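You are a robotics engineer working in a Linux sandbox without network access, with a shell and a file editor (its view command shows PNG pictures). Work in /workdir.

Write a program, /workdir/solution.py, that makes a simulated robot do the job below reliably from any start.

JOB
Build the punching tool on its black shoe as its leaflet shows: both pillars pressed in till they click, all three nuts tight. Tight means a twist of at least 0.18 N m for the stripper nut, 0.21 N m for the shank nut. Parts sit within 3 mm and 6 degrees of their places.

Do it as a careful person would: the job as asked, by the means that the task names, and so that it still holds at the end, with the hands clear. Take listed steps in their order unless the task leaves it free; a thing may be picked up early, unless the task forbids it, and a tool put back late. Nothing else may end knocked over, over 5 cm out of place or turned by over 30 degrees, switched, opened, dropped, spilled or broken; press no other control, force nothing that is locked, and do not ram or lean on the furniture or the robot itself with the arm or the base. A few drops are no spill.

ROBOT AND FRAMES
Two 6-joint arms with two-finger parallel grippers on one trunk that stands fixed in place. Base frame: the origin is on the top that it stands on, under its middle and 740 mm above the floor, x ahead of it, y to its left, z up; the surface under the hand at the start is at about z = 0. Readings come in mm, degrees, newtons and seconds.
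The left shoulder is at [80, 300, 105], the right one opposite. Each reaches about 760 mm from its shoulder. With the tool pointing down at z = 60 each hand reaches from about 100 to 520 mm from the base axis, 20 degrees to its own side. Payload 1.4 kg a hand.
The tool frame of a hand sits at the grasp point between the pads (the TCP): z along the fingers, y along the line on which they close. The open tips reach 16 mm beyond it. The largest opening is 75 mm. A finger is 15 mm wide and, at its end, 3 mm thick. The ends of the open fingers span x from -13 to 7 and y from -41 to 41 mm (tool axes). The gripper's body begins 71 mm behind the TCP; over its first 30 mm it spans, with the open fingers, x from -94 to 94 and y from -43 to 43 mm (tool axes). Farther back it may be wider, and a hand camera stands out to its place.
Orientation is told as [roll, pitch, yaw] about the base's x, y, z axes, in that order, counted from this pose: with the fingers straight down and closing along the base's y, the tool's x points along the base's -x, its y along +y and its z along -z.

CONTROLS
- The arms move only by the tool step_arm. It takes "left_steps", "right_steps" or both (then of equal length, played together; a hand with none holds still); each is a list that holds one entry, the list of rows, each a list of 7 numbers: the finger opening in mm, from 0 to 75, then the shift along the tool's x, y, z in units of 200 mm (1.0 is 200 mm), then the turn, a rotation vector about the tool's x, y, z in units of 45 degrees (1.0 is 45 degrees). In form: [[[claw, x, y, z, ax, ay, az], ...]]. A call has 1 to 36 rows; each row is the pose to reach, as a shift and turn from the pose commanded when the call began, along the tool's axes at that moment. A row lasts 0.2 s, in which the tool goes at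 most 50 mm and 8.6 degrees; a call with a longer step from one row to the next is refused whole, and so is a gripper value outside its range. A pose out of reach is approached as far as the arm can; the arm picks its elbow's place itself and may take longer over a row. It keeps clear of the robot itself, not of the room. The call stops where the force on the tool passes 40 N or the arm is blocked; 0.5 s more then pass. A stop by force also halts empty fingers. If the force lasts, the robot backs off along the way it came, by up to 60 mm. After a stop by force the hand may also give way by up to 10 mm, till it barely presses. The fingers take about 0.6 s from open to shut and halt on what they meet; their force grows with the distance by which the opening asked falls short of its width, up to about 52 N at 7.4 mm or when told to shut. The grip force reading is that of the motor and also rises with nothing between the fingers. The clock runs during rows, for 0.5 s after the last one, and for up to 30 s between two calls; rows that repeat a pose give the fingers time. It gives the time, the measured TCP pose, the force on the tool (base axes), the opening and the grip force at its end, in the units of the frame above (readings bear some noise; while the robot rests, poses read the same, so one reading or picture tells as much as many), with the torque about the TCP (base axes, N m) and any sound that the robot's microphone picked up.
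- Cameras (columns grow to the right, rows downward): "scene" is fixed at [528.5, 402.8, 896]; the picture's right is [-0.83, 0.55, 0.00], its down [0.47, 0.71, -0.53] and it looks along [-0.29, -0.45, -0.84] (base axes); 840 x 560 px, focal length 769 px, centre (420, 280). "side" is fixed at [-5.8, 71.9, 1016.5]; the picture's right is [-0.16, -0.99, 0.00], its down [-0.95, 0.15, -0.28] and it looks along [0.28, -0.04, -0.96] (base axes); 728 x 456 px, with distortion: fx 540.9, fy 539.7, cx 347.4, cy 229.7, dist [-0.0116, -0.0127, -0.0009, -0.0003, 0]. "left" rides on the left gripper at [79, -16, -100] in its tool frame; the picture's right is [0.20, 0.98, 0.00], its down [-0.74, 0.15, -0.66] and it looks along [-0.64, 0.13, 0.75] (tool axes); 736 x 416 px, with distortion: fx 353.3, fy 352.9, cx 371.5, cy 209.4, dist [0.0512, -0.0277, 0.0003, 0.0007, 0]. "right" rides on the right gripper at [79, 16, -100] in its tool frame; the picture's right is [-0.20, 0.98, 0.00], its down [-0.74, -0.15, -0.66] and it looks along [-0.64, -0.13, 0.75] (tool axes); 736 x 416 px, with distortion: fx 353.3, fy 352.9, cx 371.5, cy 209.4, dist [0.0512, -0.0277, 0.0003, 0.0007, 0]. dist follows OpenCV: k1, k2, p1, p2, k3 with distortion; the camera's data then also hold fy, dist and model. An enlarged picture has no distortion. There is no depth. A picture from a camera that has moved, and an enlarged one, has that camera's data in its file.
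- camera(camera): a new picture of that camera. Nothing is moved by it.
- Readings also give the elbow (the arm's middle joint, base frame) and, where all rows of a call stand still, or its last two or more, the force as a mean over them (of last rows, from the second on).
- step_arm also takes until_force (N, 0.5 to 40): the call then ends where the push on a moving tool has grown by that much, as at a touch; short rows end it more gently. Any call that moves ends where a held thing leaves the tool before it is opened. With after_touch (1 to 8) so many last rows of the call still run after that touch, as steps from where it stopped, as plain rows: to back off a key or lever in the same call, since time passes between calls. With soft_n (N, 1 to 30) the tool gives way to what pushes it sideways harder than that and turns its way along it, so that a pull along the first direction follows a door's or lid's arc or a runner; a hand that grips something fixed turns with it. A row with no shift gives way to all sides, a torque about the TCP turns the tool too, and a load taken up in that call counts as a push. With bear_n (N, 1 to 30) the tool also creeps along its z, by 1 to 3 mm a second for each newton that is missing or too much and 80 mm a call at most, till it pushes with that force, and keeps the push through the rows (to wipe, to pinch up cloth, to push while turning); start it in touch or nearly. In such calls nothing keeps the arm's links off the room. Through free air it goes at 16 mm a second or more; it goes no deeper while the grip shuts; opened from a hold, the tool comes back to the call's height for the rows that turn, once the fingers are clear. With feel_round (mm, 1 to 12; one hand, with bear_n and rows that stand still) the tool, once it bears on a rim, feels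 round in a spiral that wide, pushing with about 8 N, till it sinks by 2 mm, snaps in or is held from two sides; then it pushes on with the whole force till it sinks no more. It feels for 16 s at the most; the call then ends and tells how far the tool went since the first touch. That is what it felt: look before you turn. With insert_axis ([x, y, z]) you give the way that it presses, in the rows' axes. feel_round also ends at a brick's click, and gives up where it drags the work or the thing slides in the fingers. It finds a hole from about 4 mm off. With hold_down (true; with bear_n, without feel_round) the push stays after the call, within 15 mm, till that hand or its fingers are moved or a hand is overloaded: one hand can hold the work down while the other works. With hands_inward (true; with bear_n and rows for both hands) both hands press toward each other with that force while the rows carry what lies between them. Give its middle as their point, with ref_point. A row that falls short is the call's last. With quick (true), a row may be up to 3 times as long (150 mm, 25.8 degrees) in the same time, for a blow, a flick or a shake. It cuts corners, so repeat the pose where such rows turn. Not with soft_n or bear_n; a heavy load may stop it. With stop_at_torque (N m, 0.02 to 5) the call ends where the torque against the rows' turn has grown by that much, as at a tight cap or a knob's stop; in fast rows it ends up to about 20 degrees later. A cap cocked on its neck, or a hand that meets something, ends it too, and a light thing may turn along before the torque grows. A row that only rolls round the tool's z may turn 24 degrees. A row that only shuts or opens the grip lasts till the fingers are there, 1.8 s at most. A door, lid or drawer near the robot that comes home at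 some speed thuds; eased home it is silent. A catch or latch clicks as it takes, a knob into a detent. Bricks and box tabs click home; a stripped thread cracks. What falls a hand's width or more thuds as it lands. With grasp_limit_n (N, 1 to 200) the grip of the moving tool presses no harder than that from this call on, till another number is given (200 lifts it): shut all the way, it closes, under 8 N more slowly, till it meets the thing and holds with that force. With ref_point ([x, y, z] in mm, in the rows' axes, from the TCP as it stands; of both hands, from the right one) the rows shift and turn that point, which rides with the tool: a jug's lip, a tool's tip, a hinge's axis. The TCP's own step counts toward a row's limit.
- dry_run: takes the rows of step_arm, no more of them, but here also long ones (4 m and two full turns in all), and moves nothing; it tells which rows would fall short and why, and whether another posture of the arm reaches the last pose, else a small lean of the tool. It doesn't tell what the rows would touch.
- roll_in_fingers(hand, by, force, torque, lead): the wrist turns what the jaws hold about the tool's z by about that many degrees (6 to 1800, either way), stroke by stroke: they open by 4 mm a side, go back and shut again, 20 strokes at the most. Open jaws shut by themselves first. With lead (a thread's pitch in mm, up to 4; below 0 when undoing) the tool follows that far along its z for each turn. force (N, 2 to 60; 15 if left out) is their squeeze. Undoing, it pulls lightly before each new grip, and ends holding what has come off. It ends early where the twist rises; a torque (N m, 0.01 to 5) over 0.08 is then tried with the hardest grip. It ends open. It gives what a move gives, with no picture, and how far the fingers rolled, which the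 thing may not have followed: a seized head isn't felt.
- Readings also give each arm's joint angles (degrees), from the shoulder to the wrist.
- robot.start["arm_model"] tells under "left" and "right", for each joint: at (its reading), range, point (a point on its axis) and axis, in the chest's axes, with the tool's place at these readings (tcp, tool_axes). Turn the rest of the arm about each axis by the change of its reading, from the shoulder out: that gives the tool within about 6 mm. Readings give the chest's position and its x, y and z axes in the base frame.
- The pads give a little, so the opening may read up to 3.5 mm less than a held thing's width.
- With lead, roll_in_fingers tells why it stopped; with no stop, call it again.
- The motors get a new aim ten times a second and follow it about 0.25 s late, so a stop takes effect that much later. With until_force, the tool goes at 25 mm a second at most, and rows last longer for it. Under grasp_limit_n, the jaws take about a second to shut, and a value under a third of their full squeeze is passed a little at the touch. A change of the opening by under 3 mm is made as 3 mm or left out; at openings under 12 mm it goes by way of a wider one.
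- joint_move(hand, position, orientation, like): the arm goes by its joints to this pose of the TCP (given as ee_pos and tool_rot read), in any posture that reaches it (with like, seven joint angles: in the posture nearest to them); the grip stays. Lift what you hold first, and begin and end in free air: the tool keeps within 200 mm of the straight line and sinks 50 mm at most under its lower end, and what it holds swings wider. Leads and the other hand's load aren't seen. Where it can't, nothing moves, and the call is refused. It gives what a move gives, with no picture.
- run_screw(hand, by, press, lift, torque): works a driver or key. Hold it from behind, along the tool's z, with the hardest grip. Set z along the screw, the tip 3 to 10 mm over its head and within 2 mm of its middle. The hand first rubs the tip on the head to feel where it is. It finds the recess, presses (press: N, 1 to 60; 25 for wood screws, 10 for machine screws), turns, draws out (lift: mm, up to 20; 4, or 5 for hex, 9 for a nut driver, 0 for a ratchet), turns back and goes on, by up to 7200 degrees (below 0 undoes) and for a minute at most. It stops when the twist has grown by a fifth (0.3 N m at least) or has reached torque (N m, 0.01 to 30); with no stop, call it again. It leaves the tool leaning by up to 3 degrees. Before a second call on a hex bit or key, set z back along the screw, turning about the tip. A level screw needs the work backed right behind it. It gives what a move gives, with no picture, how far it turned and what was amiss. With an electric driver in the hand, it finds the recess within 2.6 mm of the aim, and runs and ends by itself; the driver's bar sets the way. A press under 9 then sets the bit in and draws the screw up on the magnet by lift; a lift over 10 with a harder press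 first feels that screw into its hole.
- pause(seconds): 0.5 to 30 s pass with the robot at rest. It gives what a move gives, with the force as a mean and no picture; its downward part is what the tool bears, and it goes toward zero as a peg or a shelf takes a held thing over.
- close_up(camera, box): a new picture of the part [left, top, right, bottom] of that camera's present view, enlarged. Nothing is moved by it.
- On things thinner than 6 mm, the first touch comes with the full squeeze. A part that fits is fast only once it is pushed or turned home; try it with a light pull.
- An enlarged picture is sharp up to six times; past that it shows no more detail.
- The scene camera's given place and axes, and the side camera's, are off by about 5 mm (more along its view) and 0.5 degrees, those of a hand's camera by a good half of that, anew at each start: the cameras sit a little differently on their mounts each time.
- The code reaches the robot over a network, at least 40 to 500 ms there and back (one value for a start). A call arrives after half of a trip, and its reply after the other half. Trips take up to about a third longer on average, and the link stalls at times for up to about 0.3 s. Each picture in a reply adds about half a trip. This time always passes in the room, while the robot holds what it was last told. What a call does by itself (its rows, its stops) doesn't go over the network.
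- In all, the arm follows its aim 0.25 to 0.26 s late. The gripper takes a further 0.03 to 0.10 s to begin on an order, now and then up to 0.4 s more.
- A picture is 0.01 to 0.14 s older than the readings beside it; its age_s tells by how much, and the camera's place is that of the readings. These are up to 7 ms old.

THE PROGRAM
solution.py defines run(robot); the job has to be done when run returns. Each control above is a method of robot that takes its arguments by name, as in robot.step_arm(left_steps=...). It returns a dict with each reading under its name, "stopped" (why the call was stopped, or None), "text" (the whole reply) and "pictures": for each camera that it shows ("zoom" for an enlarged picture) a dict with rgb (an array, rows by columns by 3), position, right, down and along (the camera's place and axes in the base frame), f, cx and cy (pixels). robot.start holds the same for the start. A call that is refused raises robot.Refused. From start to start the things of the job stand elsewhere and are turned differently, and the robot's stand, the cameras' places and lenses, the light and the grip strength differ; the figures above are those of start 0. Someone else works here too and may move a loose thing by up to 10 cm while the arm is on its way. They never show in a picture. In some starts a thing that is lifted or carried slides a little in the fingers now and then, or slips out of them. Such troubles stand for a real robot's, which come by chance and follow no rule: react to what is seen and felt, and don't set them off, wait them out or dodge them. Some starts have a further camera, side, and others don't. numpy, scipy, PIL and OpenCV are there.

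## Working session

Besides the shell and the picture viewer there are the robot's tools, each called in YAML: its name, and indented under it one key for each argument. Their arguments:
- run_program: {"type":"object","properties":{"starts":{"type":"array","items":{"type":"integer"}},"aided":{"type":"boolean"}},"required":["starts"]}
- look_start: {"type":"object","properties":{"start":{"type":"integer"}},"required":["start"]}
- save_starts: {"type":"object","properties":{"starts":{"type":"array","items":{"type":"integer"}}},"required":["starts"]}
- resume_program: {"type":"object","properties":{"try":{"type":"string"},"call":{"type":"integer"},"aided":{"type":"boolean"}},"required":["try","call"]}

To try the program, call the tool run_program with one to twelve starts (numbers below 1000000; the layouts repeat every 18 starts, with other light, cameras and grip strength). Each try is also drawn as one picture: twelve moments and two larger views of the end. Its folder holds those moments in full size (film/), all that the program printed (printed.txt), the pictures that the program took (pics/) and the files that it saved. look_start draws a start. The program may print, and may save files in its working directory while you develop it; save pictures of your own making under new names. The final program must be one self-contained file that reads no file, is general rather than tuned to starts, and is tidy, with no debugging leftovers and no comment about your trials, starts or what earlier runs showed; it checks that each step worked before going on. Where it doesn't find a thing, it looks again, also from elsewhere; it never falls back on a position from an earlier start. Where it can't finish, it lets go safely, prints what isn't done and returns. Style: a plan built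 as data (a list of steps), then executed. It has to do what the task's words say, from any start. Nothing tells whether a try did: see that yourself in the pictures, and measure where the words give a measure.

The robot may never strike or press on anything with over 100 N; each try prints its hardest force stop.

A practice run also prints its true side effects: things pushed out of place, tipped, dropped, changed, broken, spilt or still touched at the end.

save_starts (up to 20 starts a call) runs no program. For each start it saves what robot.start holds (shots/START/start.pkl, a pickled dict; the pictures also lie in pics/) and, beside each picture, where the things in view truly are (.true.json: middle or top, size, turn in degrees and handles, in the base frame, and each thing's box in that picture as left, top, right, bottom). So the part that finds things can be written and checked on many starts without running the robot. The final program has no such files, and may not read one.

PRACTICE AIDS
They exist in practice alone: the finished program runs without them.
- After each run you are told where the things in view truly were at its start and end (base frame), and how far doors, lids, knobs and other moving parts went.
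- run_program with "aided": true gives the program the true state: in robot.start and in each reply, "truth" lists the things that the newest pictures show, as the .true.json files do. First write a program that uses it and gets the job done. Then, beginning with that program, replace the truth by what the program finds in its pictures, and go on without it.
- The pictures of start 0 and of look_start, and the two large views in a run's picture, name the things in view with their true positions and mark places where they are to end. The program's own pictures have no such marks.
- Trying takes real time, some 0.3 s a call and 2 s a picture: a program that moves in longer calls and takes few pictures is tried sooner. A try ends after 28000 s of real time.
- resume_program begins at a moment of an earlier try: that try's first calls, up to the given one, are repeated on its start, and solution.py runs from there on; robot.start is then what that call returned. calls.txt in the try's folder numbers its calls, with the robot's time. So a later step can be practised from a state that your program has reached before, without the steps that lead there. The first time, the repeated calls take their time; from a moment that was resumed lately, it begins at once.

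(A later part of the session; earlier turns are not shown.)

```bash
cd /workdir; cat src/k_plan.py src/c_parts.py src/h_grasp.py
```

```text
# ---------------------------------------------------------------- the steps of the job

def confirm(cell, thing, lead_in, arm=None):
    """Looks whether a part sits on its seat, first with this arm as it stands. If not, it is loose or missing."""
    look = functools.partial(cell.check_seat, thing=thing, lead_in=lead_in, looks=[])
    if not (arm and look(arm)) and not inspect(cell, thing, look, tries=3):
        cell.lose(thing)


def look_on_seats(cell, kind, lead_in):
    """A part that went missing over a seat may have fallen right onto it."""
    for seat in cell.seats:
        thing = Thing(kind, cell.shoe.pose @ seat)
        if kind in missing(cell) and norm((thing.middle - cell.last_seen)[:2]) < 35:
            thing.seat = seat
            cell.things.append(thing)
            try:
                confirm(cell, thing, lead_in)
            except Trouble:
                cell.lose(thing)
                raise


def mount(cell, kind, count, seats, lead_in):
    """Brings parts of this kind to the seats till count of them sit there; they begin to enter lead_in mm higher."""
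    for thing in cell.fitted(kind) if len(cell.fitted(kind)) == count else ():
        confirm(cell, thing, lead_in)
    for _ in range(15):
        cell.seats = [seat for seat in seats
                      if not any(np.allclose(seat[:2, 3], thing.seat[:2, 3]) for thing in cell.fitted(kind))]
        look_on_seats(cell, kind, lead_in)
        if len(cell.fitted(kind)) == count:
            return cell.tried.clear()
        find_parts(cell)
        parts = [thing for thing in cell.loose() if thing.kind is kind]
        leg = next_leg(cell, [part for part in parts if part.propped] or parts, lead_in)
        cell.tried.append((leg.arm, leg.grasp.tilt))
        if not take(cell, leg.arm, leg.thing, leg.grasp):
            continue
        if leg.end.seat is None:
            set_down(cell, leg.arm, [leg.end.pose])
        else:
            insert(cell, leg.arm, leg.end.seat, lead_in)
            confirm(cell, leg.thing, lead_in, leg.arm)
    raise Trouble(f'the {kind.name} does not get to its seat')


def tighten(cell, kind, height, pitch, torque):
    for nut in cell.fitted(kind):
        if not nut.fast:
            screw_down(cell, nut, shift(*nut.seat[:2, 3], height), pitch, torque)


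def click_in(cell, height):
    for pillar in cell.fitted(PILLAR):
        if not pillar.fast and not cell.clicked:
            press_home(cell, pillar)
        pillar.seat, pillar.fast = shift(*pillar.seat[:2, 3], height), True
        pillar.pose = cell.shoe.pose @ pillar.seat


def clear_hands(cell):
    for arm in cell.arms:
        cell.park(arm)


def recover(cell):
    """Gets both hands free and empty after a step has gone wrong."""
    for arm in cell.arms:
        arm.reset_aim()
        if arm.has_lost_hold:
            cell.lose(arm.held)
            arm.held = None
        if not arm.held and 3 < arm.width < 65 and arm.opening < 3:
            arm.grip(arm.width + 10)
        cell.retreat(arm)
        if arm.held:
            set_down(cell, arm, free_rests(cell, arm.held, arm.grasp.tilt))
    clear_hands(cell)
    if cell.shoe_in_doubt:
        find_shoe_again(cell)


def give_up(cell):
    """Ends with empty hands; a part for which no place is found is lowered onto what is below it."""
        recover(cell)
    for arm in cell.arms:
        if arm.held:
                for _ in range(1 + int(arm.held.middle[2] / 70)):
                    sink(arm, 3, 70)
                let_go(arm, APPROACH)


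Step = collections.namedtuple('Step', 'what action arguments', defaults=[()])
STUDS = [shift(0, sign * STUD_Y, 50) for sign in (-1, 1)]
BORES = [shift(sign * BORE_X, 0, 6) for sign in (-1, 1)]
COLLARS = [shift(sign * BORE_X, 0, 24) for sign in (-1, 1)]

PLAN = [
    Step('find the shoe', get_bearings),
    Step('find the parts', find_parts),
    Step('set the die into the shoe', mount, (DIE, 1, [shift(z=10)], 10)),
    Step('lay the stripper bar on the studs', mount, (BAR, 1, [shift(z=34) @ turn('z', np.pi / 2)], 21)),
    Step('put on the first stripper nut', mount, (NUT, 1, STUDS, 5)),
    Step('tighten the first stripper nut', tighten, (NUT, 44, 1., .18)),
    Step('put on the second stripper nut', mount, (NUT, 2, STUDS, 5)),
    Step('tighten the second stripper nut', tighten, (NUT, 44, 1., .18)),
    Step('stand the first pillar in its bore', mount, (PILLAR, 1, BORES, 14)),
    Step('press the first pillar till it clicks', click_in, (5,)),
    Step('stand the second pillar in its bore', mount, (PILLAR, 2, BORES, 14)),
    Step('press the second pillar till it clicks', click_in, (5,)),
    Step('slip the first spring over its pillar', mount, (SPRING, 1, COLLARS, 80)),
    Step('slip the second spring over its pillar', mount, (SPRING, 2, COLLARS, 80)),
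    Step('slide the punch plate onto the pillars', mount, (PLATE, 1, [shift(z=68)], 36)),
    Step('drop the punch through the plate', mount, (PUNCH, 1, [shift(z=39)], 55)),
    Step('put on the shank nut', mount, (SHANK, 1, [shift(z=91)], 13)),
    Step('tighten the shank nut', tighten, (SHANK, 85, 1.5, .21)),
    Step('take the hands clear', clear_hands),
]
ATTEMPTS = 8


def carry_out(cell, step):
    """Tries a step, and again after putting right what went wrong. Tells whether it got done."""
    for attempt in range(ATTEMPTS):
        try:
            if attempt:
                recover(cell)
            if attempt == 2:
                check_parts(cell)
            step.action(cell, *step.arguments)
            return True
        except Exception as trouble:  # whatever it was, the hands must be freed before the program ends
            print(f'{step.what}: {trouble}')
    return False


def run(robot):
    cell = Cell(robot)
    for done, step in enumerate(PLAN):
        if not carry_out(cell, step):
            give_up(cell)
            print('Not done:', '; '.join(step.what for step in PLAN[done:]))
            return
    print('The punching tool is built.')


# ---------------------------------------------------------------- the things, as measured

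SHOE_TOP, STUD_Y, BORE_X = 20., 30., 55.


def shoe_shape():
    shape = Shape(2.5).block((-75, -45, 0), (75, 45, SHOE_TOP)).ring(14, SHOE_TOP)
    for sign in (-1, 1):
        shape.ring(8.2, SHOE_TOP, sign * BORE_X)
        shape.lathe([(7, SHOE_TOP), (7, 34), (3, 34), (3, 53.5), (2, 55)], 0, sign * STUD_Y, (1, 4))
    return shape


def bar_shape():
    shape = Shape().block((-43, -13, 0), (43, 13, 10)).ring(4.5, 10)
    return shape.ring(3.7, 10, -STUD_Y).ring(3.7, 10, STUD_Y)


def boss_shape():
    return Shape(2.5).lathe([(9.5, 16), (9.5, 26)], rings=(1,))


def plate_shape():
    shape = boss_shape().block((-75, -22, 0), (75, 22, 16)).ring(5.6, 26).ring(5.2, 0)
    for z, x in itertools.product((0, 16), (-BORE_X, BORE_X)):
        shape.ring(8.3, z, x)
    return shape


def nut_shape():
    """The edge of its boss counts most, since only that tells its underside from its top."""
    shape = Shape(1.5).lathe([(7.9, 0), (7.9, 4.6), (12.85, 4.6), (12.85, 13.5), (12.4, 14)], rings=(1, 2, 4))
    return shape.ring(3.9, 14).ring(4.3, 0).ring(7.9, 0, weight=4)


def spring_shape():
    shape = Shape(1.5).lathe([(13, 3.5), (13, 41)], rings=())
    shape.corners[:, 2] = np.repeat([0, 44], 4)
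    for z, bulge in itertools.product((3.5, 41.2), (-2, 2)):
        shape.ring(10.85, z, bulge=bulge)
    return shape


def rack_shape():
    return Shape(2.5).block((-71, -20, 0), (71, 20, 34)).ring(8.7, 34, -48).ring(8.7, 34, 48)


def leaflet_shape(half):
    face = [(0, -half, 0), (0, half, 0), (150, half, 265), (150, -half, 265)]
    return Shape(8.).line(*face, face[0]).hull(face + [(193, -half, 0), (193, half, 0)])


@functools.cache
def hand_shape(opening):
    """The two fingers and the gripper's body in the tool frame, with the fingers' outlines."""
    shape = Shape(1.5)
    for sign in (-1, 1):
        def at(*corners):
            return [(x, sign * (y + opening / 2), z) for x, y, z in corners]
        shape.line(*at((7, 23, -50), (6.8, 7.2, -11.5), (6.3, 2.7, 16), (6.3, 0, 16),
                       (-5.7, 0, 16), (-25.8, 0, -10), (-43.2, 0, -35)))
        middle = [(6.8, 0, -11.5), (6.8, 7.2, -11.5), (-27, 0, -11.5), (-27, 7.2, -11.5)]
        upper = [(7, 0, -50), (7, 23, -50), (-60, 0, -50), (-60, 23, -50)]
        shape.hull(at((6.3, 0, 16), (6.3, 2.7, 16), (-5.7, 0, 16), (-5.7, 2.7, 16), *middle))
        shape.hull(at(*middle, *upper))
        shape.hull(at(*upper, *itertools.product((7, -94), (0, 25), (-60, -72))))
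    return shape.block((-94, -45, -100), (10, 45, -64), edges=False)


# colours: (brightness, redness, yellowness), as logarithms against the grey table
BLACK, STEEL, PAPER, WOOD = (-.95, 0, -.04), (.15, 0, .02), (.45, .02, .05), (0, .25, .36)
RED, ORANGE, YELLOW = (-.6, .88, .07), (-.2, .49, .46), (-.15, .22, .82)


class Kind:
    """What all things of one sort share. Their frame stands at the foot, with z up when fitted.

    grips: (height on the axis, width there, how far the fingertips reach past that point).
    asides: how far from the first grip a long part may also be held, though only to lay it down elsewhere;
    handles: further grips for that alone.
    lying: (height of the axis at the foot, its slope) for a part on its side; lies: it is laid out so.
    overturns: it may land on its head when it falls.
    drop: from how far above its seat it may be let go. knurl: the height at which a nut's rim begins.
    """

    def __init__(self, name, shape, colour=None, mass=0., grips=(), lying=None, asides=(), handles=(), lies=False,
                 overturns=False, foot=0., drop=3., knurl=0.):
        self.name, self.shape, self.colour, self.mass = name, shape, colour, mass
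        self.grips, self.asides, self.handles, self.drop, self.knurl = grips, asides, handles, drop, knurl
        self.round, self.overturns = not shape.hulls, overturns
        self.middle = (shape.corners.min(0) + shape.corners.max(0)) / 2
        self.size = np.ptp(shape.corners, axis=0)
        self.standing = shift(z=foot)
        self.lying = lying and shift(-self.middle[2], 0, lying[0]) @ turn('y', np.pi / 2 + lying[1] * DEG)
        overturned = shift(z=self.size[2]) @ turn('x', np.pi)
        self.stances = [self.standing] + [self.lying] * bool(lying) + [overturned] * overturns
        self.usual = self.lying if lies else self.standing


SHOE = Kind('shoe', shoe_shape(), BLACK)
RACK = Kind('rack', rack_shape(), WOOD)
LEAFLET = Kind('leaflet', leaflet_shape(210), PAPER)
DIE = Kind('die', Shape(1.5).lathe([(13, 0), (14, 1), (14, 21), (13, 22)]).ring(4.2, 0).ring(4.2, 22),
           STEEL, .09, [(17.5, 27, 5)], (13.5, 0))
BAR = Kind('stripper bar', bar_shape(), ORANGE, .17, [(5.5, 26, 4)], asides=(-34, -18, 18, 34))
NUT = Kind('stripper nut', nut_shape(), YELLOW, .04, [(8, 25, 5)], (12.6, 0), overturns=True, drop=1.7, knurl=4.5)
PILLAR = Kind('pillar', Shape(1.5).lathe([(8, 0), (8, 14), (13, 14), (13, 18), (8.1, 18), (8.1, 93.5), (6, 99)],
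                                         rings=(0, 2, 3, 4, 6)),
              STEEL, .17, [(48, 16, 7), (62, 16, 7), (78, 16, 7)], (14.2, 3.8), asides=(-42, -20, 40), lies=True)
SPRING = Kind('spring', spring_shape(), YELLOW, .04, [(28, 25, 7)], (12.5, 0), drop=5)
PLATE = Kind('punch plate', plate_shape(), RED, .22, [(7.5, 44, 5.5)], (75, 0),
             asides=(-64, -34, -18, 18, 34, 64), handles=[(22, 19, 4)], overturns=True)
PUNCH = Kind('punch', Shape(1.).lathe([(4, 0), (4, 11), (5, 11), (5, 55), (7.55, 55), (7.55, 64), (6.8, 65)],
                                      rings=(4, 5, 6)).ring(4, 0, weight=2),
             STEEL, .04, [(61, 15, 4.5)], (4, -3.6), foot=4, drop=6)
SHANK = Kind('shank nut', Shape(1.5).lathe([(15, 0), (15, 23), (13.5, 24.5), (9.5, 24.5), (9.5, 43.2), (8.5, 44.2)],
                                           rings=(0, 1, 2, 4, 5)).ring(11.2, 0),
             BLACK, .12, [(14, 29, 7), (37, 18, 7)], (14.5, 0), lies=True, overturns=True, drop=1.7, knurl=11)
POLE = Kind('camera pole', Shape(9.).lathe([(52, 0), (52, 45), (42, 45), (42, 80), (24, 80), (24, 900)]))
FOOT = Kind('foot of an arm', Shape(9.).block((-40, -102, 0), (40, 102, 6)).lathe([(48, 0), (48, 140)]))
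BACKDROP = Kind('row in which leaflets may stand', leaflet_shape(900))
WALL = Kind('wall behind the leaflets', Shape().block((0, -900, 0), (99, 1200, 900), edges=False))
SIDE_FENCE = Kind('end of the work place', Shape().block((-400, -99, 0), (900, 0, 700), edges=False))
NEXT_JOB = Kind('things before the next leaflet', Shape().block((-272, -240, 0), (-112, 150, 22), edges=False))
UNSEEN = Kind('room of parts not yet seen', Shape().block((130, -520, 0), (600, 420, 70), edges=False))


class Thing:
    def __init__(self, kind, pose):
        self.kind, self.pose = kind, pose
        self.seat = None  # its pose in the shoe's frame, once it is fitted
        self.fast = False  # it has clicked in or is screwed tight
        self.propped = False  # it rests on something other than the table
        self.trust = 0.  # by how much another pose has to fit better to replace the measured one

    @property
    def middle(self):
        return self.pose[:3, :3] @ self.kind.middle + self.pose[:3, 3]

    @property
    def corners(self):
        return carry(self.pose, self.kind.shape.corners)

    @property
    def on_its_side(self):
        return abs(self.pose[2, 2]) < .9

    def overlaps(self, things):
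        return gaps((self.corners + 2 * self.middle) / 3, 0., things).min() < 0


# ---------------------------------------------------------------- choosing grasps

APPROACH, HOVER = 50., 15.
# How the open fingers may come round a part: their opening beyond its width, their offset from its middle,
# and by how much a finger's back may brush a neighbour of a low part.
ENTRIES = [(20, 0, 0), (13, 0, 0), (8, 0, 0), (8, -3, 0), (8, 3, 0), (8, -3, 3.5), (8, 3, 3.5)]


class Grasp:
    """A way to hold a kind of part: at one of its grips or aside from it, leaning about the line of closing."""

    def __init__(self, kind, height, width, depth, tilt, aside=0.):
        self.kind, self.width, self.tilt, self.aside = kind, width, tilt, aside
        self.makeshift = aside or (height, width, depth) in kind.handles
        along, across = (aside, 0) if kind.round else (0, aside)
        tips = 1.5 + depth * abs(np.cos(tilt)) + 6 * abs(np.sin(tilt))  # they must not stick out beyond the part
        height = max(height + along, tips) if np.cos(tilt) > -.01 else min(height + along, kind.size[2] - tips)
        self.hand = shift(x=across, z=height) @ turn('y', tilt) @ TOOL_DOWN @ shift(z=depth - 16)
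        self.blind = kind is PUNCH and abs(tilt - 35 * DEG) < 19 * DEG  # its head hides its shaft from the camera


@functools.cache
def grasps_for(kind):
    """All grasps in which the hand touches the part with its pads alone."""
    tilts = np.arange(-135, 136, 5 if kind is SHANK else 7.5) * DEG
    holds = [(grip, 0) for grip in (*kind.grips, *kind.handles)] + [(kind.grips[0], aside) for aside in kind.asides]
    grasps = [Grasp(kind, *grip, tilt, aside) for (grip, aside), tilt in itertools.product(holds, tilts)]

    def fits(grasp):
        balls = hand_balls('left', grasp.width + 2)
        return (kind.shape.distance(carry(grasp.hand, balls[:, :3])) > balls[:, 3]).all()
    return list(filter(fits, grasps))


def crowding(arm, q, things, openings, offset, brush):
    """What the nearness of other things costs, for pairs of joint angles and the hand offset along its closing."""
    centres, radii = body_balls(arm, q, *openings)
    centres += offset * forward(arm.base, q)[..., None, :3, 1]
    gap, floor = gaps(centres, radii, things), centres[..., 2] - radii
    fingers = gap[..., radii < 6].min((0, 2))
    body = np.minimum(gap, floor)[..., radii > 6].min((0, 2))
    cost = 4 * np.exp(-fingers.clip(0) / 2.5) - fingers.clip(-9, 0) + 4 * np.exp(-body.clip(0) / 7)
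    return np.where((fingers > .3 - brush) & (body > 2) & (floor.min((0, 2)) > .2), cost, np.inf)


class Options:
    """How well an arm can hold a part at a pose, for each grasp and each spin round the part's axis.

    rise is how far the hand has to move off from there: straight up if it carries the part.
    """

    def __init__(self, arm, grasps, pose, things, rise, carried):
        kind, upright = grasps[0].kind, abs(pose[2, 2]) > .9
        spins = np.arange(0, 360, 15 if kind.round and upright else 180) * DEG
        if kind.round and not upright:
            spins = (spins + np.array([[0], [-15], [15]]) * DEG).ravel()
        tools = pose @ turn('z', spins) @ np.array([grasp.hand for grasp in grasps])[:, None]
        ends = [shift(z=z) @ tools for z in (kind.drop / 2, rise)] if carried else [tools, backed_off(tools, rise)]
        q = joints_for(arm.base, np.array(ends))
        spare = arm.spare(q).min(0)
        within_reach = (spare > 2 * DEG) & (tools[..., 2, 2] < -.1)
        widths = np.array([[grasp.width] for grasp in grasps])
        entries = np.array([(9, 0, 0)] if carried else ENTRIES[:-2] if upright and kind.size[2] > 30 else ENTRIES)
        costs = np.full((len(entries), *spare.shape), np.inf)
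        for (cost, (play, offset, brush)), width in itertools.product(zip(costs, entries), np.unique(widths)):
            least = 8 / play + abs(offset) + 3 * brush
            live = within_reach & (widths == width) & (costs.min(0) > least)
            if live.any():
                cost[live] = least + crowding(arm, q[:, live], things, (width, width + play), offset, brush)
        play, offset, _ = np.moveaxis(entries[costs.argmin(0)], -1, 0)
        self.tools, self.opening = tools @ shift(y=offset), widths + play
        self.detour = np.nan_to_num(abs(q[1] - arm.joints).max(-1))
        self.cost = (costs.min(0) + 3 * np.exp(-spare.clip(0) / (6 * DEG)) + 2 * (1 + tools[..., 2, 2])
                     + 12 * tools[..., 2, 1] ** 2 + 6 * (1 + (tools @ arm.mount)[..., 2, 2]) ** 2)
        self.best = self.cost.min(1)
```

```bash
cd /workdir; cat src/gs_survey.py src/i_route.py
```

```text
# ---------------------------------------------------------------- finding the things

STOCK = {PLATE: 1, RACK: 1, PUNCH: 1, BAR: 1, NUT: 2, SPRING: 2, SHANK: 1, PILLAR: 2, DIE: 1}  # plainest first


def zone_grid(pitch):
    x, y = np.mgrid[ZONE[0]:ZONE[1]:pitch, ZONE[2]:ZONE[3]:pitch].reshape(2, -1)
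    return np.c_[x, y, 0 * x]


def plain_view(cell, lens, spots):
    """Which spots a camera sees from near enough, from well above and past the known things."""
    back, sight = inv(lens.pose), lens.pose[:3, 3] - spots
    screens = [(thing.kind.shape, back @ thing.pose, 10. if thing.kind.size[2] > 99 else 4.) for thing in cell.things]
    near = (norm(sight, axis=1) < 500) & (unit(sight)[:, 2] > .6)
    near[near] = lens.shows(carry(back, spots[near]), screens, border=45)
    return near


def hidden_spots(cell, pitch, views=()):
    """Places on the table and the shoe at which a part could lie without showing plainly in these views."""
    spots = zone_grid(pitch) + 10 * UP
    spots[gaps(spots, 0., cell.all_of(SHOE)) < 0, 2] += SHOE_TOP + 3
    spots = spots[gaps(spots, 0., cell.things) > 8]
    for view in views:
        spots = spots[~plain_view(cell, view, spots)]
    return spots


def scan(cell, spots):
    """Views from a tour on which the hands' cameras get to see these spots."""
    views = []
    for arm in cell.arms:
        own = spots[(spots[:, 1] > -30) == (arm.name == 'left')]

        def suits(cameras):
            eyes, sights = cameras[:, :3, 3], cameras[:, :3, :3] @ unit(np.array([0, -.25, 1]))
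            aims = eyes - sights * eyes[:, 2:] / sights[:, 2:].clip(None, -.1)
            return (eyes[:, 2] > 220) & (eyes[:, 2] < 420) & (sights[:, 2] < -.75) & (KDTree(own).query(aims)[0] < 60)

        if len(own) > 2:
            cell.park(cell.other(arm))
            stops = cell.lookouts(arm, suits)
            seen = np.array([plain_view(cell, arm.lens_at(q), own) for q in stops]).reshape(len(stops), len(own))
            while seen.sum(1).max(initial=0) > 2:
                best = np.argmax(seen.sum(1) / (3 + abs(stops - arm.joints).max(1)))
                with contextlib.suppress(NoWay):
                    cell.travel(arm, stops[best])
                    views.append(cell.snap(arm))
                    seen &= ~seen[best]
                seen[best] = False
    return views


def laid_out(kind, stance, places, grain, relief):
    """Poses of a thing at all headings on these places, or on the relief there, each with the slides that it takes."""
    sweep = (-.3, .3) if kind is LEAFLET else (0, 2 * np.pi if stance is kind.lying else 1e-3 if kind.round else np.pi)
    tiles = places // (60 * grain)
    for tile, yaw in itertools.product(np.unique(tiles, axis=0), np.arange(*sweep, 4 * grain / kind.size.max())):
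        group = places[(tiles == tile).all(1)]
        way = on_table(stance, *group.mean(0)[:2], yaw), group - group.mean(0)
        yield from relief.drape(kind, *way) if relief else [way]


def guesses(view, kind, stance, known, relief):
    """(score, pose) for places, beside the known things or else on their relief, where the view may show this kind."""
    back, grain = inv(view.pose), max(2., norm(kind.size) / 60)
    places = zone_grid(1.25 * grain)
    lifts = relief.rough_lift(kind, places) if relief else places[:, 2]
    ahead = carry(back, places + Thing(kind, stance).middle + lifts[:, None] * UP)
    keep = view.shows(ahead, border=0, whole=True) & (ahead[:, 2] < grain * view.f) & ((lifts > 0) == bool(relief))
    if not keep.any():
        return
    zoom = view.f / np.median(ahead[keep, 2])
    scale, coloured = max(1, round(grain * zoom)), view.has_colour(kind.colour, zoom)
    share = cv2.blur(coloured, (1 + int(kind.size.min() * zoom),) * 2)
    keep &= share[cells_of(view.project(ahead), 1, share)] > .25
    if not keep.any():
        return
    floors = np.arange(2, 100 if relief else 3, 23)
    charts = np.array([open_table(view, known, floor) for floor in floors])

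    def free(pixels, lifts):
        return charts[np.searchsorted(floors[:-1], lifts), *cells_of(pixels, 5, charts[0])]

    for pose, slides in laid_out(kind, stance, places[keep & free(view.project(ahead), lifts)], grain, relief):
        _, points, normals = view.outline(kind.shape, back @ pose, whole=True)
        if len(points) < 8:
            continue
        thin = 1 + len(points) // 70
        pixels = view.project(points[::thin] + (slides @ back[:3, :3].T)[:, None])
        shown = free(pixels, slides[:, 2:])
        inner = coloured[cells_of(.6 * pixels + .4 * pixels.mean(1, keepdims=True), 1, coloured)]
        edges, weight = view.edge_score(pixels, normals[::thin], scale) * shown, .25 + .75 * shown
        tint = (inner * shown).sum(1) / weight.sum(1)
        if kind.grips:
            left, right, front, rear = (edges[:, side].sum(1).clip(0) / weight[:, side].sum(1)
                                        for side in sides(pixels[0]))
            score = np.sqrt(np.minimum(left * right, front * rear) * tint)
        else:
            score = tint * edges.sum(1) / weight.sum(1)
        yield score.max(), shift(*slides[score.argmax()]) @ pose


def likely_things(views, kind, known, upset=False, refused=()):
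    """Things of this kind that the views may show, the likeliest first, apart from the known and the refused ones.

    An upset one may rest in any stance, and on other things.
    """
    ways = itertools.product(kind.stances, (None, Relief(known))) if upset and kind.grips else [(kind.usual, None)]
    found = [(*guess, bool(relief)) for stance, relief in ways for view in views
             for guess in guesses(view, kind, stance, known, relief)]
    for score, pose, propped in sorted(found, key=lambda guess: -guess[0]):
        thing = Thing(kind, pose)
        if score > (.28 if kind is SHOE else .15) and not thing.overlaps(known) and not any(
                other.kind is kind and norm(other.middle - thing.middle) < 12 for other in refused):
            thing.propped = propped
            yield thing


def inspect(cell, thing, look=None, tries=2):
    """Takes a close look at a thing, if need be again from another side. Gives the arm that saw it, or None."""
    for arm in sorted(cell.arms, key=lambda arm: norm(thing.middle - arm.base[:3, 3])):
        cell.park(cell.other(arm))
        stops = cell.viewpoints(arm, thing.middle, 150, 330)
        eyes = (forward(arm.base, stops) @ arm.mount)[:, :3, 3]
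        points = carry(thing.pose, (thing.kind.shape.corners + thing.kind.middle) / 2)
        cost = abs(stops - arm.joints).max(1, initial=0) + norm(eyes - thing.middle, axis=1) / 80
        for other in cell.things:
            if other is not thing and norm(other.middle - thing.middle) < 200:
                own = carry(inv(other.pose), points)
                cost += [4 * other.kind.shape.hides(eye, own).mean() for eye in carry(inv(other.pose), eyes)]
        while tries and np.isfinite(cost).any():
            best = np.argmin(cost)
            with contextlib.suppress(NoWay):
                cell.travel(arm, stops[best])
                if look(arm) if look else cell.look_at(arm, thing, 16, SURE):
                    return arm
                tries -= 1
            cost[norm(eyes - eyes[best], axis=1) < 90] = np.inf
        if not tries:
            return None


def missing(cell):
    return [kind for kind, count in STOCK.items() for _ in range(count - len(cell.all_of(kind)))]


def verify(cell, thing, refused):
    """Keeps a guessed thing only if a close look bears it out."""
    if not inspect(cell, thing):
        cell.things.remove(thing)
        refused.append(thing)


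def pick_out(cell, views, upset, refused):
    """Guesses where the missing things are, also upset ones. The punch is looked for in its rack first."""
    fences = [Thing(kind, pose) for kind, pose in cell.fences.items() if kind in (WALL, NEXT_JOB)]
    for _ in range(4):
        new = []
        for kind in missing(cell):
            if kind is not PUNCH or any(other.kind is PUNCH for other in refused):
                thing = next(likely_things(views, kind, cell.things + fences, upset, refused), None)
                if thing:
                    new.append(thing)
                    cell.things.append(thing)
        for thing in sorted(new, key=lambda thing: thing.middle[1]):
            verify(cell, thing, refused)
        if PUNCH in missing(cell) and cell.all_of(RACK) and not any(other.kind is PUNCH for other in refused):
            cell.things.append(Thing(PUNCH, cell.all_of(RACK)[0].pose @ PUNCH.standing))
            verify(cell, cell.things[-1], refused)


def find_parts(cell):
    """Looks for whatever is missing: near where it was last seen, all over the table, and behind other things."""
    first = cell.last_seen is None
    for upset in (not first, True):
        earlier, refused = [], []
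        for pitch, reach in [(22, 150)] * (not first) + [(28, None), (14, None)]:
            if missing(cell):
                cell.fences[UNSEEN] = np.eye(4)
                spots = hidden_spots(cell, pitch, earlier)
                views = scan(cell, spots[norm(spots[:, :2] - cell.last_seen[:2], axis=1) < reach] if reach else spots)
                if first and not earlier:
                    place_fixtures(cell, views)
                pick_out(cell, views, upset, refused)
                earlier += views
    cell.fences.pop(UNSEEN, None)
    if missing(cell):
        raise Trouble(f'the {missing(cell)[0].name} is not found')
    edge = min(thing.middle[1] for thing in cell.things) - 150
    cell.fences[SIDE_FENCE] = shift(y=min(cell.fences[SIDE_FENCE][1, 3], edge))


def check_parts(cell):
    """Makes sure that all loose parts are where they are thought to be."""
    for thing in sorted(cell.loose(), key=lambda thing: thing.middle[1]):
        arm = inspect(cell, thing)
        if arm:
            cell.look_round(arm, thing, thing.corners)
        else:
            cell.lose(thing)
    if cell.last_seen is not None:
        find_parts(cell)


def fit_leaflet(cell, views, leaflet):
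    """The support and pose of the best of many fits from nudged starts; the print draws most of them astray."""
    def moved(x):
        return about(leaflet.middle, x) @ leaflet.pose

    sightings = [Sighting(view, LEAFLET.shape, (), lambda x, back=inv(view.pose): back @ moved(x)) for view in views]
    spread, best, top = np.array([8, 8, 4, .003, .003, .03]), np.zeros(6), 0.
    for attempt in range(80):
        start = cell.rng.normal(size=6) * spread + (attempt > 50) * best * [1, 1, 0, 0, 0, 1]
        x, _ = fit(sightings, start, spread, 6 * (attempt % 2))
        if joint_support(sightings, 80) > top:
            best, top = x, joint_support(sightings, 80)
    return top, levelled(Thing(LEAFLET, moved(best)))


def mean_pose(poses):
    return poses[0] @ nudge(np.mean([step_of(inv(poses[0]) @ pose) for pose in poses], 0))


def place_next_leaflet(cell, views):
    """Where the views show the leaflet of the next work place, the gap beside it is opened to the arms."""
    (x, y), fits = cell.all_of(LEAFLET)[0].pose[:2, 3], []
    for view, along in itertools.product(views, range(470, 780, 30)):
        trial = Thing(LEAFLET, shift(x + 10, y + along))
        pose, covariance, support = cell.match([view], trial, [30, 30, 1, 1e-3, 1e-3, .02], 30)
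        if support > SURE and covariance[1, 1] < 4:
            fits.append(((support - .4) * len(view.outline(LEAFLET.shape, inv(view.pose) @ pose)[0]), pose, view))
    if fits:
        _, pose, view = max(fits, key=lambda fit: fit[0])
        cell.fences[NEXT_JOB] = fit_leaflet(cell, [view], Thing(LEAFLET, pose))[1]
        cell.things.append(Thing(LEAFLET, cell.fences[NEXT_JOB]))
        del cell.fences[BACKDROP]


def place_fixtures(cell, views):
    """Measures the camera pole and the leaflets as the hands see them."""
    pole, leaflet = cell.all_of(POLE)[0], cell.all_of(LEAFLET)[0]
    pole.pose = levelled(Thing(POLE, cell.match(views, pole, [12, 12, 7, 1e-3, 1e-3, .02], 0)[0]))
    leaflet.pose = mean_pose([leaflet.pose, fit_leaflet(cell, views, leaflet)[1]])
    arm, (x, y) = cell.arms[0], leaflet.pose[:2, 3]
    cell.fences[WALL] = shift(x + LEAFLET.size[0])
    if BACKDROP in cell.fences:
        place_next_leaflet(cell, views)
    for stop in cell.viewpoints(arm, np.array([x + 30, y + 420, 50]), 280, 440)[:5]:
        if BACKDROP in cell.fences:
            with contextlib.suppress(NoWay):
                cell.park(cell.other(arm))
                cell.travel(arm, stop)
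                place_next_leaflet(cell, [cell.snap(arm)])


def overviews(cell):
    """Views of the whole table: first from the fixed cameras, then from the hands'."""
    yield [cell.snap(camera) for camera in cell.cameras]
    yield scan(cell, hidden_spots(cell, 28))


def spot_shoe(cell, known, refused=()):
    for views in overviews(cell):
        for shoe in likely_things(views, SHOE, known, refused=refused):
            return shoe
    raise Trouble('the shoe is not found')


def spot_leaflet(cell):
    """Finds the leaflet that stands behind the shoe."""
    for views in overviews(cell):
        likely = []
        for leaflet in likely_things(views, LEAFLET, cell.things):
            ahead, aside, _ = leaflet.pose[:3, 3] - cell.shoe.middle
            if ahead > 0 and abs(aside) < 350 and all(norm(leaflet.middle - other.middle) > 40 for other in likely):
                likely.append(leaflet)
        trials = [[fit_leaflet(cell, [view], leaflet) for view in views] for leaflet in likely[:4]]
        fits = max(trials, key=lambda fits: sum(support ** 4 for support, _ in fits), default=[])
        poses = [pose for support, pose in fits if support > max(SURE, *(other - .08 for other, _ in fits))]
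        if poses:
            return Thing(LEAFLET, mean_pose(poses))
    raise Trouble('the leaflet is not found')


def find_shoe_again(cell):
    """Looks for a shoe that is no longer where it was."""
    shoe = cell.shoe
    look = functools.partial(cell.look_at, thing=shoe, doubt=16, enough=(SEEN + SURE) / 2)
    if not inspect(cell, shoe, look, tries=3):
        found = spot_shoe(cell, [thing for thing in cell.things if thing.seat is None and thing is not shoe]).pose
        cell.move_thing(shoe, found if found[:3, 0] @ shoe.pose[:3, 0] > 0 else found @ turn('z', np.pi))
        if not inspect(cell, shoe, look, tries=3):
            raise Trouble('the shoe is not found')
    cell.anchor, cell.shoe_in_doubt = levelled(shoe), False


def get_bearings(cell):
    """Finds the shoe and the leaflet, and learns on the shoe by how much the arms' readings are off."""
    doubted = cell.all_of(SHOE)
    cell.things = [thing for thing in cell.things if thing.kind in (POLE, FOOT)]
    for arm in cell.arms:
        cell.calibrate_mount(arm)
        cell.park(arm)
    cell.things.append(spot_shoe(cell, cell.things, doubted))
    cell.things.append(spot_leaflet(cell))
    x = cell.things[-1].pose[0, 3] - 15
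    cell.fences.update({BACKDROP: shift(x), WALL: shift(x + LEAFLET.size[0])})
    records = []
    for arm in cell.arms:
        cell.calibrate(arm, records)
        cell.park(arm)


# ---------------------------------------------------------------- planning a part's way

RELAY_COST, EASY = 3., 8.


class Station:
    """A pose on a part's way, with what it costs each arm to hold the part there in each grasp."""

    def __init__(self, cell, thing, pose, rise=APPROACH, carried=False, seat=None):
        self.pose, self.seat = pose, seat
        grasps, others = grasps_for(thing.kind), cell.all_but(thing)
        self.costs = np.array([Options(arm, grasps, pose, others, rise, carried).best for arm in cell.arms])
        self.costs += [abs(grasp.aside) / 30 for grasp in grasps]
        for arm, tilt in cell.tried[1:]:
            self.costs[cell.arms.index(arm)] += [np.exp(-16 * (grasp.tilt - tilt) ** 2) for grasp in grasps]
        if carried:
            self.costs += [np.inf if grasp.makeshift else 4 * grasp.blind for grasp in grasps]


class Leg:
    """The best way to carry a part from one station to another in one grasp."""

    def __init__(self, cell, thing, start, end):
        total = start.costs + end.costs
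        arm, grasp = np.unravel_index(np.argmin(total), total.shape)
        self.thing, self.end, self.cost = thing, end, total[arm, grasp]
        self.arm, self.grasp = cell.arms[arm], grasps_for(thing.kind)[grasp]


def free_rests(cell, thing, tilt=0.):
    """Poses on the table for a part held at this tilt: in three zones, for each heading, where it has most room."""
    kind, balls, rests = thing.kind, load_balls(thing.kind), []
    lies, short = kind.overturns and thing.pose[2, 2] < -.5, 0.
    if kind.round:
        lies = kind.size[2] > 50 or thing.pose[2, 2] < .9 or abs(tilt) > 35 * DEG
        short = 7.5 * DEG * (thing.pose[2, 2] < -.9)  # from its head, the hand cannot turn it quite onto its side
    stances = [(yaw, about(kind.lying[2, 3] * UP, [0, 0, 0, 0, short, 0]) @ kind.lying)
               for yaw in range(0, 360, 45) if lies]
    stances += [(yaw, kind.standing) for yaw in ([0] if kind.round else range(0, 180, 45)) if kind.size[2] < 50]
    border = max((rack.corners[:, 1].max() + 50 for rack in cell.all_of(RACK)), default=100)  # of the work place
    for (yaw, stance), zone in itertools.product(stances, (-300, -110, 80)):
        x, y = np.mgrid[150:441:20, zone - 90:zone + 91:20].reshape(2, -1)
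        poses = on_table(stance, x, y, yaw * DEG)
        centres = carry(poses, balls[:, :3])
        gap = np.minimum(gaps(centres, balls[:, 3], cell.all_but(thing), 60.), border - centres[..., 1]).min(1)
        best = np.argmax(gap - .08 * np.hypot(x - 300, y - zone))
        if gap[best] > 20:
            rests.append(poses[best])
    return rests


def first_leg(cell, things, lead_in):
    """How to begin the cheapest way of one of the parts to one of the seats, with up to two rests."""
    starts = [Station(cell, thing, levelled(thing)) for thing in things]
    ends = [Station(cell, things[0], cell.shoe.pose @ seat, lead_in + HOVER, True, seat) for seat in cell.seats]
    ways = [[Leg(cell, thing, start, end)] for thing, start in zip(things, starts) for end in ends]

    def cost(way):
        return sum(leg.cost + RELAY_COST for leg in way) - RELAY_COST

    for thing, start in zip(things, starts):
        if min(map(cost, ways)) > EASY and np.isfinite(start.costs).any():
            rests = [Station(cell, thing, pose) for pose in free_rests(cell, thing)]
            firsts = [Leg(cell, thing, start, rest) for rest in rests]
            lasts = [min((Leg(cell, thing, rest, end) for end in ends), key=lambda leg: leg.cost) for rest in rests]
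            for (first, one), (other, last) in itertools.product(zip(firsts, rests), zip(rests, lasts)):
                ways.append([first, last] if one is other else [first, Leg(cell, thing, one, other), last])
    best = min(ways, key=cost)
    if not np.isfinite(cost(best)):
        raise NoWay(f'there is no way to bring the {things[0].kind.name} to its seat')
    return best[0]


def next_leg(cell, things, lead_in):
    """The next carry towards a seat; a neighbour that leans on one of the parts or hems them in goes first."""
    def gap(other):
        balls = load_balls(other.kind)
        return gaps(carry(other.pose, balls[:, :3]), balls[:, 3], things, 60.).min()

    neighbours = sorted((other for other in cell.loose() if other not in things and gap(other) < 60), key=gap)
    if not any(other.propped and gap(other) < 3 for other in neighbours):
        with contextlib.suppress(NoWay):
            return first_leg(cell, things, lead_in)
    for other in neighbours:
        start = Station(cell, other, levelled(other))
        legs = [Leg(cell, other, start, Station(cell, other, pose)) for pose in free_rests(cell, other)]
        if any(np.isfinite(leg.cost) for leg in legs):
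            return min(legs, key=lambda leg: leg.cost)
    return first_leg(cell, things, lead_in)
```

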